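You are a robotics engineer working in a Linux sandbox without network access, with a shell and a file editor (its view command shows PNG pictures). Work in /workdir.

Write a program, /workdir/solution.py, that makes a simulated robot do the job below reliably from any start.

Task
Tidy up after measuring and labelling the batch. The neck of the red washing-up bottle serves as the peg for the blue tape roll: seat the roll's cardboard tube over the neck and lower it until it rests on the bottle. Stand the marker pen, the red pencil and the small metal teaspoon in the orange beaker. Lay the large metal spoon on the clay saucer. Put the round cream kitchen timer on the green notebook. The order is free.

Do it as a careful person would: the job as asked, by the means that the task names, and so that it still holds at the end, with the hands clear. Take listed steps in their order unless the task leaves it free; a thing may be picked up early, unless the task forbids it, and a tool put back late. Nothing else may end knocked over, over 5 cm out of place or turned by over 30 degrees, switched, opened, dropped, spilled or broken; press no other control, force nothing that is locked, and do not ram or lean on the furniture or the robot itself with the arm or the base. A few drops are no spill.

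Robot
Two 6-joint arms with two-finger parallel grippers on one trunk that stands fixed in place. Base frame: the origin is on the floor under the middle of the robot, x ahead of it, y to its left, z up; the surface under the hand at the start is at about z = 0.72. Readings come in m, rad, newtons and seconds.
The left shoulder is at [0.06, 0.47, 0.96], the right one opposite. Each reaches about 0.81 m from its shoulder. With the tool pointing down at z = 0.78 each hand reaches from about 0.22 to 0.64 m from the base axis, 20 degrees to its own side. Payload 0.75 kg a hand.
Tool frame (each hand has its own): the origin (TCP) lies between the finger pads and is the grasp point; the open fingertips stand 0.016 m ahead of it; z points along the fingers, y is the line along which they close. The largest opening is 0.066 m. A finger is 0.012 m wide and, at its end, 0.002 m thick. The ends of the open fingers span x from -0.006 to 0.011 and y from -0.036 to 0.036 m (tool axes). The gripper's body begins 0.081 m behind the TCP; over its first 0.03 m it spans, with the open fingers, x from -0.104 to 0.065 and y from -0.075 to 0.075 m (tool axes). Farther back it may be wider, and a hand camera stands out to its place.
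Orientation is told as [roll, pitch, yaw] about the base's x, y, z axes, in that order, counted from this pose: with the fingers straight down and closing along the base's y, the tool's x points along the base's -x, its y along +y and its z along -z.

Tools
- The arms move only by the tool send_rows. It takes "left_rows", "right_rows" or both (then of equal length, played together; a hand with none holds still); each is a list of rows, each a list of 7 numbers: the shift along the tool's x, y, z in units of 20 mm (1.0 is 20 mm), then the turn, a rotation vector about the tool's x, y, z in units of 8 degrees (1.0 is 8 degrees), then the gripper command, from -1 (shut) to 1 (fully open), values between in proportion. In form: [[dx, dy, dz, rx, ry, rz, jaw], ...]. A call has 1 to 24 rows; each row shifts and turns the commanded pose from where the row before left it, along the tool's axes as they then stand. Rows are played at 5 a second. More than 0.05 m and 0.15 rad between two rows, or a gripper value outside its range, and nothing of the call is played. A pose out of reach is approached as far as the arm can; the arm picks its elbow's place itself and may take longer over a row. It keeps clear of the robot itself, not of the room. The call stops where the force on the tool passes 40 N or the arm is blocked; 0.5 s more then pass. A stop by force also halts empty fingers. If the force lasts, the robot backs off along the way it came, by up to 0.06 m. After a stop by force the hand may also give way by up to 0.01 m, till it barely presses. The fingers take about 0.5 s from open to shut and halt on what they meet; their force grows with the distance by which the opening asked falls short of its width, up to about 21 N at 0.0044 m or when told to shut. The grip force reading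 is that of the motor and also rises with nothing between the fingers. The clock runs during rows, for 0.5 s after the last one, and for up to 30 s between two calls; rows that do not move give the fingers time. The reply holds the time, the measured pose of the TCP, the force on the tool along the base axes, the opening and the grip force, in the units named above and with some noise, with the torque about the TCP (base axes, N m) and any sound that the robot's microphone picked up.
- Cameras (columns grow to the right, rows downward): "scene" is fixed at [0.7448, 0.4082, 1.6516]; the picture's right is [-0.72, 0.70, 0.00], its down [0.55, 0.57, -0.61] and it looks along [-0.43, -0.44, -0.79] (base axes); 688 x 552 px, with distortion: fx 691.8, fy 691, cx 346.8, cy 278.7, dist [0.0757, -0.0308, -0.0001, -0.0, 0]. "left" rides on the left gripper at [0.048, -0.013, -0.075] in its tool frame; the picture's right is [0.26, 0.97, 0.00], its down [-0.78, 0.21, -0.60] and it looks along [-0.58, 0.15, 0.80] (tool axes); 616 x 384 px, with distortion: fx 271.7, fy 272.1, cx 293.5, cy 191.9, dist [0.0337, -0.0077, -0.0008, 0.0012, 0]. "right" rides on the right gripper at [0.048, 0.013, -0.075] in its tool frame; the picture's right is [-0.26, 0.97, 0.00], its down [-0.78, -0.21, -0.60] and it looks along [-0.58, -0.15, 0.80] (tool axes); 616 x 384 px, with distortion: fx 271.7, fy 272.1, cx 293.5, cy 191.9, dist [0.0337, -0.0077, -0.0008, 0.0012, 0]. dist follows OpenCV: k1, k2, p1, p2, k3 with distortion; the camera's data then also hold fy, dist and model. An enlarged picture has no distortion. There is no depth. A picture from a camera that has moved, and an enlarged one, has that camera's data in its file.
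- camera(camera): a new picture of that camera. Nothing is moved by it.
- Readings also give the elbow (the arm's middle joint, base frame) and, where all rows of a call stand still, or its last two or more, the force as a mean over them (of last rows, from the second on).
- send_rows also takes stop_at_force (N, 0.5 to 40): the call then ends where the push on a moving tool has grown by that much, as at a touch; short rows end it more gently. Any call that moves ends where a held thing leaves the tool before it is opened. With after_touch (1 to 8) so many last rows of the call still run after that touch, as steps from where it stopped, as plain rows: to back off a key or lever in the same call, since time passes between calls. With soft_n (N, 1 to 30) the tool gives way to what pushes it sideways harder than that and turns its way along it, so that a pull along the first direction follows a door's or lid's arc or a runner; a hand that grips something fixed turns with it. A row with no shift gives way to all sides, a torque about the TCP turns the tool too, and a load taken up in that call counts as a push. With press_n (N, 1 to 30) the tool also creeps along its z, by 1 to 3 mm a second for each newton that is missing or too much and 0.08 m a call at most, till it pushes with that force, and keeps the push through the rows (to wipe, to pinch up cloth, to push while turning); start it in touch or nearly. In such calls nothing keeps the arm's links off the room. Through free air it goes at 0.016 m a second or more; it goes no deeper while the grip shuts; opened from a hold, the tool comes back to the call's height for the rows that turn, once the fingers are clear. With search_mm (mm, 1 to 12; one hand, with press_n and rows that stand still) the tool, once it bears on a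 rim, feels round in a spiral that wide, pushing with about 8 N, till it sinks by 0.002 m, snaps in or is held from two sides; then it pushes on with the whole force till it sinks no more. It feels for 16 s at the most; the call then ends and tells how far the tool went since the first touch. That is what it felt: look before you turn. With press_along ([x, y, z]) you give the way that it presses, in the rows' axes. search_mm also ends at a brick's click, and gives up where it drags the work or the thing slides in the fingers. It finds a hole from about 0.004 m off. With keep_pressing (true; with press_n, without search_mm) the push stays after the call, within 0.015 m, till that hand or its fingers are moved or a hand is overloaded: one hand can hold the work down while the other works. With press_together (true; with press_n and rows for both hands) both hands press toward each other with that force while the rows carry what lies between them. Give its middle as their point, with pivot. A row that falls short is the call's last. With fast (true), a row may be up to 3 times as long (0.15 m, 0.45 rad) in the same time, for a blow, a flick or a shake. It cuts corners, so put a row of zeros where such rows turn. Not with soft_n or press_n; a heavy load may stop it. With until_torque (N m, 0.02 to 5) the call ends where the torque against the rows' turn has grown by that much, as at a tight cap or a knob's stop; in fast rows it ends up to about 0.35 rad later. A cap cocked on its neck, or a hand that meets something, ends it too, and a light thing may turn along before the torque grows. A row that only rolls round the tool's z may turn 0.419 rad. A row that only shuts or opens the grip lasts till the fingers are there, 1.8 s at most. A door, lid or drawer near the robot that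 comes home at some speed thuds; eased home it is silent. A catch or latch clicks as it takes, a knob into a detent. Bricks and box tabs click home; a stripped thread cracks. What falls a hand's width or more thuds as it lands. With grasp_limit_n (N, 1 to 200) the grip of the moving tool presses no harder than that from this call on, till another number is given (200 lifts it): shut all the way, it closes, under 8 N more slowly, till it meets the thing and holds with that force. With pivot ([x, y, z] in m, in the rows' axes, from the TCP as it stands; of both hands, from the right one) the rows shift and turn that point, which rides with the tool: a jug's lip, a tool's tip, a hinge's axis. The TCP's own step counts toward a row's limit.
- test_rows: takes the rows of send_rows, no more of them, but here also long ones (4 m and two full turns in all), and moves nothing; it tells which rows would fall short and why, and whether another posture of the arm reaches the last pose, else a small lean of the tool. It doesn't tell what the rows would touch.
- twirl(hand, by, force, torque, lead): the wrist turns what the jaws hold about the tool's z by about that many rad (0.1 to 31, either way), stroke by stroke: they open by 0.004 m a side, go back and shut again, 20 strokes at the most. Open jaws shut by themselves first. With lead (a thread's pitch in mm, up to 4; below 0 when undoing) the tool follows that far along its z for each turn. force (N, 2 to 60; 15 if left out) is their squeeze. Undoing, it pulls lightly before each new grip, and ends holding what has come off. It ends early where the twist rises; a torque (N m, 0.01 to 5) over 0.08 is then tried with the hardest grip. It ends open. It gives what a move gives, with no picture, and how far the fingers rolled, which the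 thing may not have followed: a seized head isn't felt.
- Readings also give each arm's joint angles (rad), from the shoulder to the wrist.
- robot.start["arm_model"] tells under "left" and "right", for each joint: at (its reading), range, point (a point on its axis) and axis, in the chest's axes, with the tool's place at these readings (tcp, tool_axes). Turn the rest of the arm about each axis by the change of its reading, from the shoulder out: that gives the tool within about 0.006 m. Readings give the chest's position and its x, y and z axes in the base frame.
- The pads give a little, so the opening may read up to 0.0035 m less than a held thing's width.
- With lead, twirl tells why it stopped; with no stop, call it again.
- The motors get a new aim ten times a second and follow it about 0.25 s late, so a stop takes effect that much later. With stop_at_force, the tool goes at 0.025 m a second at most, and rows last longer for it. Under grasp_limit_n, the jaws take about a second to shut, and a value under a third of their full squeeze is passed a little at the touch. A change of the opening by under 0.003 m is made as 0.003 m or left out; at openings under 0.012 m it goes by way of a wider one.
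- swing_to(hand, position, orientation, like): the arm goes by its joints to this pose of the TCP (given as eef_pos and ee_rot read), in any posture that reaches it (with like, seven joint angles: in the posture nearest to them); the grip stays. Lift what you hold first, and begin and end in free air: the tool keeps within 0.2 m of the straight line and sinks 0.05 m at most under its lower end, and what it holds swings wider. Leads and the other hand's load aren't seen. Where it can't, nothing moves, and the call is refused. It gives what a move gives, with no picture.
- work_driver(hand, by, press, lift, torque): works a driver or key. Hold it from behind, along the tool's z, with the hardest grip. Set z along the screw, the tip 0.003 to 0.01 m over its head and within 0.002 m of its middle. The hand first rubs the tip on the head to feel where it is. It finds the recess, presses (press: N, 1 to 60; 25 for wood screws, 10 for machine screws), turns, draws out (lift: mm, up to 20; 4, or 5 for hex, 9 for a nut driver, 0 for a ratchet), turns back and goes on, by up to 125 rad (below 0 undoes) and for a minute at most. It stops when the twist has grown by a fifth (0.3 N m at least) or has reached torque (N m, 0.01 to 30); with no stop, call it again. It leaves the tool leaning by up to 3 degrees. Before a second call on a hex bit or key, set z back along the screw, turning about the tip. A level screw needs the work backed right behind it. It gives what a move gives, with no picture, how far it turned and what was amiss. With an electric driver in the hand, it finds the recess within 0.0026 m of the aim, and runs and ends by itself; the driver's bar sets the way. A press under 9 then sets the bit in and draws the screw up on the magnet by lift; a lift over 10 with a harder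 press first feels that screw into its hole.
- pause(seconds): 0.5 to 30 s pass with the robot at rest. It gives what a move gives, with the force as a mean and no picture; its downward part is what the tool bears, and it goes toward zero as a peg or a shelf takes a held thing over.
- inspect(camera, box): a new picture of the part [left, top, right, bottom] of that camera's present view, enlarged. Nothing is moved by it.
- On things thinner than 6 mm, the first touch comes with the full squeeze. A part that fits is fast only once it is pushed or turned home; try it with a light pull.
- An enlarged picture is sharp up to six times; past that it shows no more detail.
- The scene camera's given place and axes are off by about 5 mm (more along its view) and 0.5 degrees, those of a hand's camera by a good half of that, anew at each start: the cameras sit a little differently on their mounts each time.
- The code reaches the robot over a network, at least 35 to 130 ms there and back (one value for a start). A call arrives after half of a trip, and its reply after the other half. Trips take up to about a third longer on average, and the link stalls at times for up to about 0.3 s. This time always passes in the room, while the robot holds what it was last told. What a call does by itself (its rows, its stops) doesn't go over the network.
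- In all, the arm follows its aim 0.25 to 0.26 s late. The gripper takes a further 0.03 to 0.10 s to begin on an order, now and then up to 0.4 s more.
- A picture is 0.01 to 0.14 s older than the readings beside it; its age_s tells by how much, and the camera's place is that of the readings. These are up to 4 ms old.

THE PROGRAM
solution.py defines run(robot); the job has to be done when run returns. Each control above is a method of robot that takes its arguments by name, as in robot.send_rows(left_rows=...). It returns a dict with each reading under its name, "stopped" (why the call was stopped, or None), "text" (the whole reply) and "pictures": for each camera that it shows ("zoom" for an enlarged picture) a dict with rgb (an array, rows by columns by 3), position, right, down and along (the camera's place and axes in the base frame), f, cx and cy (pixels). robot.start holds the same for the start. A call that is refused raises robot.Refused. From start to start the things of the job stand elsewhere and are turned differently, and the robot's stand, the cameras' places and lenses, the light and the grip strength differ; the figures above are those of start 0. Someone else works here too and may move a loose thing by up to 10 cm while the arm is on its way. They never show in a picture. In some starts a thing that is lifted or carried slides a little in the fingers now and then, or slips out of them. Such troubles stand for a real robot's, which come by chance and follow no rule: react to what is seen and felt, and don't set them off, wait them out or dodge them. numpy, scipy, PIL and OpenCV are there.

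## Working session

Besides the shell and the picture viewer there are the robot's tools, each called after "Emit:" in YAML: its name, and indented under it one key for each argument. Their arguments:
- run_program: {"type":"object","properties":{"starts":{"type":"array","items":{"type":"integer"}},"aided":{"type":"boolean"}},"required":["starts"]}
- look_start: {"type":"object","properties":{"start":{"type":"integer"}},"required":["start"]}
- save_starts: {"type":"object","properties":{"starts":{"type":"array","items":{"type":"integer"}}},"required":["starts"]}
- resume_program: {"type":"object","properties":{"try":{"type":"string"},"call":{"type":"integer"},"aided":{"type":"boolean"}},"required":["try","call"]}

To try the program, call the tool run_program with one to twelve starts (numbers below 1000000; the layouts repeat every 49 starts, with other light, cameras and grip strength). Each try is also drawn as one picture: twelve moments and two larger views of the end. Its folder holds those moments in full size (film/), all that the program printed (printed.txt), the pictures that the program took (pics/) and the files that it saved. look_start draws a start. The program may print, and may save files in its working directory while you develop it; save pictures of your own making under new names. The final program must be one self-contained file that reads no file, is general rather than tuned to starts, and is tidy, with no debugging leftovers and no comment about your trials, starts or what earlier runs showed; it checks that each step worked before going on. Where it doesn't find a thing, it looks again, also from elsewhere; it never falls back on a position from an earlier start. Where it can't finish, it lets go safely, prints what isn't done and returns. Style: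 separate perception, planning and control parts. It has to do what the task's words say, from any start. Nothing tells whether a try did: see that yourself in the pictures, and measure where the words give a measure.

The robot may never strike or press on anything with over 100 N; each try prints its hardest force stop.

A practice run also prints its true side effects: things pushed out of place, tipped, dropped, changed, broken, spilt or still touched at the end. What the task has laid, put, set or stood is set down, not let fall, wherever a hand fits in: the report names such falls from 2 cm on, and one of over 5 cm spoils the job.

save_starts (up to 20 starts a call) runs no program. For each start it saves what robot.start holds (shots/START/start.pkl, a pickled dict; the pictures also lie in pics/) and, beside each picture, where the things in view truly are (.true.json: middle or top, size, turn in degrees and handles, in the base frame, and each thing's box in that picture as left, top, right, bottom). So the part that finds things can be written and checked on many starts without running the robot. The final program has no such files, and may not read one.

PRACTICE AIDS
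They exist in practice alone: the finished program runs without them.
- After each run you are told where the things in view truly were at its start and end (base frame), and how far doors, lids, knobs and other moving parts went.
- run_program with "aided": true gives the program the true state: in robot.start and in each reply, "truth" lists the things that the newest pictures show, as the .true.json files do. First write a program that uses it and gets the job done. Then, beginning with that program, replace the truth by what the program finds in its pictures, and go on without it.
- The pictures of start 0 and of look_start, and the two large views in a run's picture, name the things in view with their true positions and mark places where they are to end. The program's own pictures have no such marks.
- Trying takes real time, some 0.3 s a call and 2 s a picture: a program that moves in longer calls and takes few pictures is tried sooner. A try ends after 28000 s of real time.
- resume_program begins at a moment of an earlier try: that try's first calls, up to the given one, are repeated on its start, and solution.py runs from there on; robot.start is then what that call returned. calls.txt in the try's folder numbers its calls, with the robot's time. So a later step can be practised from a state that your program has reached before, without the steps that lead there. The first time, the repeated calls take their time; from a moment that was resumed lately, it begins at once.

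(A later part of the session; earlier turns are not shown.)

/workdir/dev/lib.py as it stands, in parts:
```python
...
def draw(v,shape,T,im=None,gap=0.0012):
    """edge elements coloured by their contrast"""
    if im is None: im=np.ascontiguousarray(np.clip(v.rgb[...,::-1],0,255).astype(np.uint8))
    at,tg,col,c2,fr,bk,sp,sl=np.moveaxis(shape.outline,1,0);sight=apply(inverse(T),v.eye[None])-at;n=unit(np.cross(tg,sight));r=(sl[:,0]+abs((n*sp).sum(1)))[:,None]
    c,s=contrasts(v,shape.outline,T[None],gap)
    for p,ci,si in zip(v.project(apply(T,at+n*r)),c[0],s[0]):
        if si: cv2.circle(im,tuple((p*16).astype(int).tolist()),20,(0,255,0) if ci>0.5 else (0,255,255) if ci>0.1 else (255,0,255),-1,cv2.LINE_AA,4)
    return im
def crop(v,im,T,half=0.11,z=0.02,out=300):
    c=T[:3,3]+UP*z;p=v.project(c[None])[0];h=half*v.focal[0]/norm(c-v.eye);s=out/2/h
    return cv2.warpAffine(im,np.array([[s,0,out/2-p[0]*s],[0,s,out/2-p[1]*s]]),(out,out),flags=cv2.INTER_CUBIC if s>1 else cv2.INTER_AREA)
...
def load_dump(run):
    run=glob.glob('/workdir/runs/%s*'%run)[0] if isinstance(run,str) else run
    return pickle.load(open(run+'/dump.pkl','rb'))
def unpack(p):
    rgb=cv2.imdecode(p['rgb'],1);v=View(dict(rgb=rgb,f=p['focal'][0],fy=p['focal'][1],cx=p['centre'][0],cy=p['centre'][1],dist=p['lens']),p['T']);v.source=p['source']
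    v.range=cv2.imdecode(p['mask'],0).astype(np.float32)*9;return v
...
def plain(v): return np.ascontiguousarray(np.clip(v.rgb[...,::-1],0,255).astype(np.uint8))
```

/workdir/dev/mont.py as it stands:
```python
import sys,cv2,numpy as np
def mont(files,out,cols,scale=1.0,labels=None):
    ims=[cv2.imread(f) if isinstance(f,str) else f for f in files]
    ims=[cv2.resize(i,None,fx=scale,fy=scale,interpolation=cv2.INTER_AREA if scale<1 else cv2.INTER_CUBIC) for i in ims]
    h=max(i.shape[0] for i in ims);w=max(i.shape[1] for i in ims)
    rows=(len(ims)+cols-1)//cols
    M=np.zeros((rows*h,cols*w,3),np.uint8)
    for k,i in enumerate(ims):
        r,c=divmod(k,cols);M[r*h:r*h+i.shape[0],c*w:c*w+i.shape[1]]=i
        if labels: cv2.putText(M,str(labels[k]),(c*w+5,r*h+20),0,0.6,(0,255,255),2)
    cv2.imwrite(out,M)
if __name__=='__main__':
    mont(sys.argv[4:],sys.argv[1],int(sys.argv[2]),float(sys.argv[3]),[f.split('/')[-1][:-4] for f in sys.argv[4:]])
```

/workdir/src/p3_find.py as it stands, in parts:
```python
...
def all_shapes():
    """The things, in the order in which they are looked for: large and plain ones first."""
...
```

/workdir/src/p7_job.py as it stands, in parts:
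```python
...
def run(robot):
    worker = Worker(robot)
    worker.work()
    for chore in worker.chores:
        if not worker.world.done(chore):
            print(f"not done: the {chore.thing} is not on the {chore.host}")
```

Emit:
run_program:
  starts: [2,17,12]
  aided: true

```text
start 2: the program ran to its end; ended at 705 s after 423 calls; force stops 0; side effects: none; picture: runs/014_start2/film.png
truly, at the start (base frame, m): kitchen timer middle [0.453, -0.201, 0.737], turned -83.0 degrees; notebook middle [0.283, -0.271, 0.726], turned -84.0 degrees; spoon middle [0.212, 0.207, 0.729], turned 71.0 degrees; plant saucer middle [0.423, 0.303, 0.734], turned -5.0 degrees; marker pen middle [0.33, 0.01, 0.729], turned 0.0 degrees; orange beaker middle [0.5, -0.07, 0.778], turned -90.0 degrees; pencil middle [0.318, -0.03, 0.724], turned -178.0 degrees; teaspoon middle [0.358, -0.097, 0.727], turned -154.0 degrees; masking tape middle [0.358, 0.12, 0.732], turned -116.0 degrees; washing-up liquid middle [0.573, 0.044, 0.832], turned 133.0 degrees; dial middle [0.453, -0.201, 0.768], turned to 0.0 degrees (shut 0.0, open 355.0); white bottle cap middle [0.681, -0.257, 1.099], turned -46.0 degrees
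truly, at the end (base frame, m): kitchen timer middle [0.284, -0.273, 0.75], turned -21.0 degrees; notebook middle [0.283, -0.271, 0.726], turned -84.0 degrees; spoon middle [0.464, 0.305, 0.746], turned -178.0 degrees; plant saucer middle [0.423, 0.303, 0.734], turned -5.0 degrees; marker pen middle [0.505, -0.082, 0.788], turned 169.0 degrees; orange beaker middle [0.502, -0.072, 0.778], turned -91.0 degrees; pencil middle [0.512, -0.053, 0.816], turned -14.0 degrees; teaspoon middle [0.517, -0.069, 0.785], turned 154.0 degrees; masking tape middle [0.572, 0.042, 0.861], turned -177.0 degrees; washing-up liquid middle [0.573, 0.044, 0.832], turned 133.0 degrees; dial middle [0.284, -0.273, 0.781], turned to 0.0 degrees (shut 0.0, open 355.0)
truly, parts that move: dial turns from 0 (shut) to 355 (open) degrees: 0 at the start, 0 to 0 on the way, 0 at the end
the right arm was stopped: stopped in row 20 (right hand): the held thing left the tool; the commanded pose is now the measured one
no arm has a way to move the teaspoon
no arm has a way to move the teaspoon
there is no steady way to take the pencil
no arm has a way to move the teaspoon
no arm has a way to move the teaspoon
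no arm has a way to move the teaspoon
not done: the teaspoon is not on the beaker

start 17: the program ran to its end; ended at 1150 s after 749 calls; force stops 0; side effects: none; picture: runs/014_start17/film.png
truly, at the start (base frame, m): kitchen timer middle [0.443, -0.092, 0.737], turned 115.0 degrees; notebook middle [0.353, -0.319, 0.726], turned -38.0 degrees; spoon middle [0.261, 0.135, 0.729], turned -91.0 degrees; plant saucer middle [0.531, 0.34, 0.734], turned -10.0 degrees; marker pen middle [0.493, 0.068, 0.729], turned 167.0 degrees; orange beaker middle [0.638, 0.054, 0.778], turned -113.0 degrees; pencil middle [0.297, -0.005, 0.724], turned 16.0 degrees; teaspoon middle [0.283, -0.099, 0.727], turned 1.0 degrees; masking tape middle [0.358, 0.186, 0.732], turned 173.0 degrees; washing-up liquid middle [0.527, 0.184, 0.832], turned -27.0 degrees; dial middle [0.443, -0.092, 0.768], turned to 0.0 degrees (shut 0.0, open 355.0)
truly, at the end (base frame, m): kitchen timer middle [0.358, -0.318, 0.75], turned 161.0 degrees; notebook middle [0.353, -0.319, 0.726], turned -38.0 degrees; spoon middle [0.49, 0.336, 0.746], turned 5.0 degrees; plant saucer middle [0.531, 0.34, 0.734], turned -10.0 degrees; marker pen middle [0.646, 0.054, 0.787], turned -17.0 degrees; orange beaker middle [0.642, 0.055, 0.778], turned -113.0 degrees; pencil middle [0.665, 0.066, 0.803], turned -28.0 degrees; teaspoon middle [0.599, 0.073, 0.727], turned -93.0 degrees; masking tape middle [0.526, 0.184, 0.86], turned 145.0 degrees; washing-up liquid middle [0.527, 0.184, 0.832], turned -27.0 degrees; dial middle [0.358, -0.318, 0.781], turned to 0.6 degrees (shut 0.0, open 355.0)
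truly, parts that move: dial turns from 0 (shut) to 355 (open) degrees: 0 at the start, 0 to 0.6 on the way, 0.6 at the end
the tape is not where it was
the right arm was stopped: stopped in row 6 (right hand): the held thing left the tool; the commanded pose is now the measured one
the grasp has missed the teaspoon
the left arm was stopped: stopped in row 6 (left hand): the held thing left the tool; the commanded pose is now the measured one
the left arm was stopped: stopped in row 6 (left hand): the held thing left the tool; the commanded pose is now the measured one
the left arm was stopped: stopped in row 5 (left hand): the held thing left the tool; the commanded pose is now the measured one
the right arm was stopped: stopped in row 6 (right hand): the held thing left the tool; the commanded pose is now the measured one
the grasp has missed the teaspoon
not done: the teaspoon is not on the beaker

start 12: the program ran to its end; ended at 663 s after 494 calls; force stops 0; side effects: none; picture: runs/014_start12/film.png
truly, at the start (base frame, m): kitchen timer middle [0.488, -0.21, 0.737], turned -16.0 degrees; notebook middle [0.295, -0.28, 0.726], turned -135.0 degrees; spoon middle [0.239, 0.223, 0.729], turned 97.0 degrees; plant saucer middle [0.466, 0.349, 0.734], turned -89.0 degrees; marker pen middle [0.246, 0.02, 0.729], turned 103.0 degrees; orange beaker middle [0.62, 0.065, 0.778], turned -80.0 degrees; pencil middle [0.37, 0.075, 0.724], turned -153.0 degrees; teaspoon middle [0.473, -0.086, 0.727], turned -25.0 degrees; masking tape middle [0.391, 0.193, 0.732], turned 177.0 degrees; washing-up liquid middle [0.56, 0.197, 0.832], turned 0.0 degrees; dial middle [0.488, -0.21, 0.768], turned to 0.0 degrees (shut 0.0, open 355.0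)
truly, at the end (base frame, m): kitchen timer middle [0.324, -0.285, 0.75], turned 52.0 degrees; notebook middle [0.295, -0.28, 0.726], turned -135.0 degrees; spoon middle [0.454, 0.332, 0.749], turned 35.0 degrees; plant saucer middle [0.466, 0.349, 0.734], turned -89.0 degrees; marker pen middle [0.613, 0.056, 0.789], turned 44.0 degrees; orange beaker middle [0.62, 0.065, 0.778], turned -80.0 degrees; pencil middle [0.597, 0.062, 0.801], turned -123.0 degrees; teaspoon middle [0.599, 0.044, 0.791], turned 45.0 degrees; masking tape middle [0.559, 0.199, 0.86], turned 81.0 degrees; washing-up liquid middle [0.56, 0.197, 0.832], turned 0.0 degrees; dial middle [0.324, -0.285, 0.781], turned to 0.0 degrees (shut 0.0, open 355.0)
truly, parts that move: dial turns from 0 (shut) to 355 (open) degrees: 0 at the start, 0 to 0 on the way, 0 at the end
the notebook does not stay in place
the left arm was stopped: stopped in row 4 (left hand): the held thing left the tool; the commanded pose is now the measured one
the grasp has missed the spoon
the saucer does not stay in place
the pencil is not where it was
```

```bash
cd /workdir/runs && cut -c1-165 014_start2/log.txt | grep -v "PLAN.*none" | sed 's/the held thing left.*/LEFT/' | head -70
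```

```text
 133 PLAN timer  right 0.3 [0.3  0.63 0.1 ]
 148   #3 track timer here 0.62/1.4 other 0.64 by 1 at 453,-202,0 yaw 0 moved 0.3  
 152    shut call 73 w 61.0 tcp 452,-205,26
 154    take call 74 w 61.0 true 448,-203,61 yaw -83.0 tilt 1 
 159   #4 in hand 0.38/1.1 shift 2,0,3 swing 7
 160   #4 track notebook here 0.92/1.3 other 0.96 by 2 at 284,-274,0 yaw 97 moved 0.2  
 166   #5 track notebook here 0.93/1.2 other 0.97 by 2 at 284,-274,0 yaw 97 moved 0.5  
 173    set_down call 87 w  true 284,-273,30 yaw -21.0 tilt 0 thought 284,-273,43
 184   #6 confirm timer 0.84 at 284,-274,13 yaw 97 moved 1.1  
 185 PLAN tape  left 2.0 [0.57 0.09 0.53]
 193   #7 track tape here 0.92/1.1 other 0.92 by 1 at 358,120,0 yaw 0 moved 0.4  
 201    shut call 111 w 19.0 tcp 378,78,24
 203    take call 112 w 19.0 true 357,119,60 yaw -116.0 tilt 0 
 212   #9 in hand 0.84/0.9 shift -1,-1,3 swing -4
 217   #10 in hand 0.85/0.9 shift -0,1,-0 swing -1
 231    set_down call 127 w  true 572,42,141 yaw -177.0 tilt 2 thought 573,44,140
 242   #12 confirm tape 0.79 at 571,42,128 yaw 137 moved 2.4  
 243 PLAN spoon  left 2.6 [0.2  0.77 1.  ]
 258    shut call 152 w 4.9 tcp 225,228,25
 260    take call 153 w 4.9 true 212,207,57 yaw 70.0 tilt 7 
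 268   #15 in hand 0.86/0.9 shift -1,0,1 swing 1
 283    set_down call 163 w  true 464,305,26 yaw -178.0 tilt 8 thought 463,306,23
 292   #17 confirm spoon 0.78 at 464,305,15 yaw -179 moved 2.2  
 295 PLAN teaspoon  right 2.5 [0.27 0.43 0.  ]
 309   #19 track teaspoon here 0.53/0.8 other 0.62 by 18 at 356,-97,0 yaw -152 moved 0.6  
 312    shut call 184 w 8.2 tcp 412,-69,18
 314    take call 185 w 8.2 true 357,-94,50 yaw -151.0 tilt 2 
 320 PRINT the right arm was stopped: stopped in row 20 (right hand): LEFT
 331   #20 track beaker here 0.64/0.6 other 0.88 by 3 at 500,-71,0 yaw 0 moved 0.0  
 332   #20 track teaspoon here 0.03/0.9 other 0.38 by 164 at 356,-97,0 yaw -152 moved 0.0 DOUBT true 511,-72,63 yaw 158.0 tilt 125
 332   #20 find teaspoon s 0.56/0.7 at 732,219,0 yaw 106 moved 493.7  true 511,-72,63 yaw 158.0 tilt 125
 357   #21 refine teaspoon s 0.44/1.6 at 732,219,0 yaw 106 moved 0.0 DOUBT true 511,-72,63 yaw 158.0 tilt 125
 474 PRINT no arm has a way to move the teaspoon
 541 PRINT no arm has a way to move the teaspoon
 565 PLAN marker  right 0.3 [0.57 0.47 0.22]
 579    shut call 282 w 15.8 tcp 273,13,20
 580    take call 283 w 15.8 true 329,8,53 yaw 0.0 tilt 0 
 590   #27 in hand 0.35/0.8 shift 0,-0,-2 swing 1
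 602   #28 track beaker here 0.44/0.6 other 0.61 by 5 at 498,-75,0 yaw 0 moved 4.6  true 501,-73,58 yaw -91.0 tilt 0
 607    set_down call 301 w  true 507,-81,67 yaw 171.0 tilt 63 thought 509,-82,67
 617   #29 track beaker here 0.69/0.5 other 0.77 by 3 at 498,-75,0 yaw 0 moved 0.0  
 640   #30 refine beaker s 0.60/2.2 at 501,-74,0 yaw 0 moved 2.9  
 643 PLAN pencil  left 0.3 [0.45 0.55 0.22]
 654 PRINT there is no steady way to take the pencil
 663 PLAN pencil  right 0.3 [0.51 0.54 0.58]
 680    shut call 362 w 6.1 tcp 270,-29,17
 682    take call 363 w 6.1 true 316,-31,45 yaw -179.0 tilt 1 
 693   #37 in hand 0.70/0.8 shift -2,0,0 swing 0
 704   #38 track beaker here 0.67/0.5 other 0.63 by 2 at 501,-74,0 yaw 0 moved 0.2  
 711    set_down call 380 w  true 512,-53,96 yaw -14.0 tilt 72 thought 525,-57,85
 792 PRINT no arm has a way to move the teaspoon
 876 PRINT no arm has a way to move the teaspoon
 962 PRINT no arm has a way to move the teaspoon
 985 PRINT not done: the teaspoon is not on the beaker
 985 end, calls 423 MB 1105
```

```bash
cd /workdir/runs && cut -c1-150 014_start17/log.txt | sed 's/the held thing left.*/LEFT/' | grep -n "" | sed -n '1,200p' | grep -i "teaspoon\|PRINT\|shut\|end\|tape" | cut -d: -f2- | head -60; echo; cut -c1-150 014_start12/log.txt | sed 's/the held thing left.*/LEFT/' | head -64
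```

```text
 158    shut call 75 w 60.8 tcp 447,-98,27
 188 PLAN tape  left 1.8 [0.65 0.13 0.35]
 197   #7 track tape here -0.00/0.9 other 0.53 by 62 at 363,185,0 yaw 0 moved 0.0 DOUBT true 351,111,12 yaw 174.0 tilt 0
 199   #8 track tape here -0.00/0.9 other 0.89 by 76 at 363,185,0 yaw 0 moved 0.0 DOUBT true 351,111,12 yaw 174.0 tilt 0
 199 PRINT the tape is not where it was
 211   #9 track tape here -0.00/0.7 other 0.90 by 76 at 355,109,0 yaw 0 moved 75.7  true 351,111,12 yaw 174.0 tilt 0
 243   #10 refine tape s 0.86/2.1 at 355,109,0 yaw 0 moved 0.4  
 245 PLAN tape  left 1.8 [0.55 0.12 0.13]
 263    shut call 140 w 19.5 tcp 368,63,22
 299   #15 confirm tape 0.86 at 531,180,128 yaw 143 moved 0.7  
 315    shut call 172 w 10.4 tcp 269,188,17
 358 PLAN teaspoon  none
 362 PLAN teaspoon relay none
 365 PLAN teaspoon relay none
 366 PLAN teaspoon relay right 0.3 [0.33 0.54 0.77]
 368 PLAN teaspoon  right 0.8 [0.73 0.54 0.  ]
 385   #21 track teaspoon here 0.91/2.0 other 0.90 by 0 at 286,-100,0 yaw 1 moved 0.6  
 396    shut call 211 w 8.1 tcp 246,-100,16
 398 PRINT the right arm was stopped: stopped in row 6 (right hand): LEFT
 428   #24 refine teaspoon s 0.79/3.4 at 286,-102,0 yaw -1 moved 1.6  
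 434 PLAN teaspoon  none
 438 PLAN teaspoon relay none
 441 PLAN teaspoon relay none
 442 PLAN teaspoon relay right 0.3 [0.34 0.53 0.78]
 444 PLAN teaspoon  right 0.7 [0.73 0.51 0.03]
 461   #25 track teaspoon here 0.88/2.0 other 0.90 by 3 at 284,-101,0 yaw 1 moved 3.1  
 471    shut call 256 w 0.0 tcp 243,-101,30
 472 PRINT the grasp has missed the teaspoon
 488 PLAN teaspoon  none
 492 PLAN teaspoon relay none
 495 PLAN teaspoon relay none
 496 PLAN teaspoon relay right 0.4 [0.33 0.55 0.81]
 498 PLAN teaspoon  right 0.7 [0.72 0.49 0.01]
 525    shut call 285 w 8.1 tcp 245,-102,16
 563   #33 track teaspoon here 0.81/1.0 other 0.89 by 2 at 427,-38,0 yaw 19 moved 0.0  
 593    shut call 331 w 19.0 tcp 437,76,19
 595 PRINT the left arm was stopped: stopped in row 6 (left hand): LEFT
 669    shut call 374 w 19.0 tcp 432,81,18
 672 PRINT the left arm was stopped: stopped in row 6 (left hand): LEFT
 748    shut call 417 w 16.6 tcp 431,88,18
 819    shut call 459 w 6.0 tcp 364,9,16
 822 PRINT the left arm was stopped: stopped in row 5 (left hand): LEFT
 894    shut call 509 w 6.0 tcp 368,11,16
 969   #57 refine teaspoon s 0.84/2.3 at 427,-36,0 yaw 18 moved 1.6  
 972 PLAN teaspoon  right 1.6 [0.67 0.47 0.07]
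1001    shut call 570 w 8.3 tcp 361,-57,15
1003 PRINT the right arm was stopped: stopped in row 6 (right hand): LEFT
1020   #61 track teaspoon here 0.46/1.0 other 0.90 by 9 at 422,-43,0 yaw 15 moved 8.6  true 418,-41,7 yaw 19.0 tilt 18
1048   #62 refine teaspoon s 0.75/3.5 at 422,-44,0 yaw 16 moved 1.7  
1052 PLAN teaspoon  right 1.6 [0.67 0.42 0.06]
1079    shut call 620 w 8.1 tcp 357,-59,16
1127   #69 confirm teaspoon s 0.63/0.8 at 483,435,0 yaw -10 moved 433.9  true 599,73,7 yaw -93.0 tilt 5
1184   #71 refine teaspoon s 0.39/2.3 at 483,435,0 yaw -10 moved 0.0 DOUBT true 599,73,7 yaw -93.0 tilt 5
1287 PLAN teaspoon  left 4.0 [0.83 0.6  0.01]
1317    shut call 738 w 0.0 tcp 420,445,18
1318 PRINT the grasp has missed the teaspoon
1331 PRINT not done: the teaspoon is not on the beaker
1331 end, calls 749 MB 1039

 154 PLAN timer  right 0.3 [0.28 0.64 0.75]
 168   #3 track timer here 0.63/1.2 other 0.63 by 0 at 486,-210,0 yaw 0 moved 0.4  
 175    shut call 83 w 60.6 tcp 487,-214,29
 177    take call 84 w 60.6 true 488,-210,64 yaw -16.0 tilt 0 
 183   #4 in hand 0.50/0.8 shift 1,3,6 swing 7
 188   #5 in hand 0.53/0.8 shift -39,-1,-6 swing -46
 193   #6 in hand 0.77/0.8 shift 16,-3,10 swing 20
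 198   #7 in hand 0.57/0.7 shift 18,1,0 swing 21
 202   #8 in hand 0.49/0.8 shift 1,2,2 swing 4
 207   #9 in hand 0.57/0.8 shift -13,-1,11 swing -9
 207 PRINT the notebook does not stay in place
 209 PLAN timer  right 0.0 [0.93 0.21 0.62]
 213   #10 in hand 0.55/0.7 shift -0,4,0 swing 2
 226    set_down call 115 w  true 324,-285,30 yaw 52.0 tilt 0 thought 294,-283,43
 239   #12 confirm timer 0.91 at 324,-285,13 yaw 46 moved 30.0  true 324,-285,30 yaw 52.0 tilt 0
 240 PLAN tape  left 1.9 [0.19 0.89 0.34]
 258    shut call 144 w 17.8 tcp 345,209,25
 260    take call 145 w 17.8 true 391,193,60 yaw 178.0 tilt 0 
 269   #15 in hand 0.92/0.7 shift -0,1,1 swing 0
 282    set_down call 156 w  true 559,199,140 yaw 81.0 tilt 6 thought 556,196,140
 293   #17 confirm tape 0.70 at 554,200,128 yaw 3 moved 4.9  true 559,199,140 yaw 81.0 tilt 6
 294 PLAN spoon  left 1.1 [0.75 0.63 0.05]
 310    shut call 180 w 9.9 tcp 247,160,17
 311 PRINT the left arm was stopped: stopped in row 4 (left hand): LEFT
 325   #20 track spoon here 0.63/0.9 other 0.91 by 7 at 228,221,0 yaw 97 moved 7.4  true 232,222,9 yaw 96.0 tilt 0
 354   #21 refine spoon s 0.74/3.7 at 228,222,0 yaw 96 moved 2.2  
 355 PLAN spoon  left 1.7 [0.59 0.75 0.77]
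 371    shut call 229 w 0.0 tcp 231,227,18
 372 PRINT the grasp has missed the spoon
 388   #24 track spoon here 0.18/0.9 other 0.86 by 67 at 225,222,0 yaw 55 moved 67.2  true 225,225,8 yaw 57.0 tilt 17
 411   #25 refine spoon s 0.78/3.1 at 223,223,0 yaw 57 moved 3.5  
 412 PLAN spoon  left 1.3 [0.2  0.61 0.82]
 428    shut call 275 w 5.3 tcp 232,234,16
 430    take call 276 w 5.3 true 222,228,54 yaw 56.0 tilt 18 
 437   #28 in hand 0.91/1.0 shift 2,1,16 swing 40
 438   #28 track saucer here 0.79/1.0 other 0.80 by 1 at 461,348,0 yaw 0 moved 1.1  
 444   #29 in hand 0.69/0.9 shift 0,1,2 swing 1
 445 PLAN spoon  left 0.0 [0.79 0.83 0.  ]
 450   #30 in hand 0.54/1.2 shift 30,-2,-28 swing 21
 455   #31 in hand 0.60/1.0 shift -6,0,-1 swing 47
 456 PLAN spoon  left 0.4 [0.21 0.85 0.27]
 470   #32 in hand 0.59/1.4 shift -6,3,15 swing -53
 477   #33 in hand 0.67/0.8 shift 9,-2,-17 swing 27
 477 PLAN spoon  left 1.8 [0.99 0.62 0.67]
 477 PRINT the saucer does not stay in place
 479 PLAN spoon  left 1.8 [0.99 0.62 0.67]
 489   #34 in hand 0.53/0.4 shift 0,1,1 swing -0
 489   #34 track saucer here 0.86/0.8 other 0.86 by 1 at 462,347,0 yaw 0 moved 0.3  
 496   #35 track saucer here 0.84/0.9 other 0.85 by 1 at 462,348,0 yaw 0 moved 0.2  
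 504    set_down call 308 w  true 454,332,29 yaw 35.0 tilt 176 thought 431,322,23
 517   #36 confirm spoon 0.65 at 442,335,15 yaw 42 moved 18.7  true 454,332,29 yaw 35.0 tilt 176
 519 PLAN teaspoon  right 0.7 [0.72 0.52 0.02]
 536   #38 track teaspoon here 0.93/1.3 other 0.92 by 1 at 471,-86,0 yaw -24 moved 0.4  
 545    shut call 338 w 8.1 tcp 408,-56,15
 548    take call 339 w 8.1 true 473,-86,52 yaw -24.0 tilt 0 
 559   #39 in hand 0.76/0.8 shift 1,-0,-0 swing 1
 581    set_down call 354 w  true 599,45,71 yaw 44.0 tilt 109 thought 595,45,69
 599 PLAN marker  right 1.6 [0.74 0.59 0.03]
 623    shut call 382 w 15.6 tcp 258,-48,19
 626    take call 383 w 15.4 true 243,19,56 yaw 102.0 tilt 0 
 637   #44 in hand 0.78/0.7 shift 0,-1,0 swing 1
 656    set_down call 397 w  true 613,57,69 yaw 43.0 tilt 111 thought 610,55,66
 675 PLAN pencil  left 0.5 [0.57 0.52 0.48]
 689   #47 track pencil here 0.02/1.3 other 0.91 by 71 at 367,74,0 yaw -153 moved 0.0 DOUBT true 384,145,4 yaw -152.0 tilt 54
```

```bash
cd /workdir/runs && sed -n '/^1079/,/^1127/p' 014_start17/log.txt | cut -c1-150; sed -n '/^ 525/,/^ 563/p' 014_start17/log.txt | cut -c1-150; grep -n "" 014_start2/calls.txt | sed -n '184,190p' | cut -c1-200; cd ../dev; cat > show.py <<'EOF'
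"""show.py run:dumps:thing[:half[:p]] ...  -> m.png (p = plain, without outlines)"""
from lib import *
import sys
SH=all_shapes();ims=[];lab=[];C={}
for a in sys.argv[1:]:
    run,ns,name,*r=a.split(':')
    if run not in C: C[run]=load_dump(run)
    for n in map(int,ns.split(',')):
        e=C[run][n];P=dict(e.get('after',e['poses']))
        if 'in_hand' in e: P[e['held']]=e['in_hand']
        T=P.get(name,e['poses'].get(name))
        for p in e['views'][:2]:
            v=unpack(p);im=plain(v)
            if len(r)<2:
                for m in {name,e['held']}|{g for g,h in e['hosts'].items() if h==name}:
                    if m in P: draw(v,SH[m],P[m],im)
            hand=v.source[0]!='scene'
            ims.append(cv2.resize(im[:,116:500],(350,350)) if hand else crop(v,im,T,float(r[0]) if r else 0.11,SH[name].height*0.6,350));lab.append('%s#%d'%(run[4:],n))
mont(ims,'m.png',min(4,len(ims)),1,lab)
EOF
python show.py 014_start12:4,5:timer:0.08 014_start12:28,30:spoon:0.14 014_start17:67,68:beaker:0.14
```

```text
1079    shut call 620 w 8.1 tcp 357,-59,16
1081    take call 621 w 8.1 true 416,-41,51 yaw 17.0 tilt 4 
1090   #65 in hand 0.77/0.9 shift -4,0,6 swing -17
1095   #66 in hand 0.70/0.9 shift -7,-1,9 swing -2
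1099   #67 in hand 0.68/0.9 shift -2,-1,4 swing -0
1114    set_down call 641 w  true 599,73,7 yaw -93.0 tilt 5 thought 615,29,71
1125   #69 track beaker here 0.46/0.5 other 0.62 by 5 at 645,53,0 yaw 0 moved 5.2  true 642,55,58 yaw -113.0 tilt 0
1127   #69 confirm teaspoon s 0.63/0.8 at 483,435,0 yaw -10 moved 433.9  true 599,73,7 yaw -93.0 tilt 5
 525    shut call 285 w 8.1 tcp 245,-102,16
 527    take call 286 w 8.1 true 284,-95,65 yaw 2.0 tilt 4 
 533   #31 in hand 0.93/1.2 shift -3,-0,4 swing 3
 538   #32 in hand 0.90/1.2 shift 1,-1,-1 swing 0
 551    set_down call 303 w  true 423,-34,7 yaw 19.0 tilt 5 thought 427,-38,6
 563   #33 track teaspoon here 0.81/1.0 other 0.89 by 2 at 427,-38,0 yaw 19 moved 0.0  
184:184 292.0 s send_rows
185:185 293.8 s send_rows
186:186 299.2 s send_rows
187:187 300.4 s send_rows
188:188 302.3 s send_rows
189:189 307.4 s send_rows
190:190 308.2 s swing_to
```

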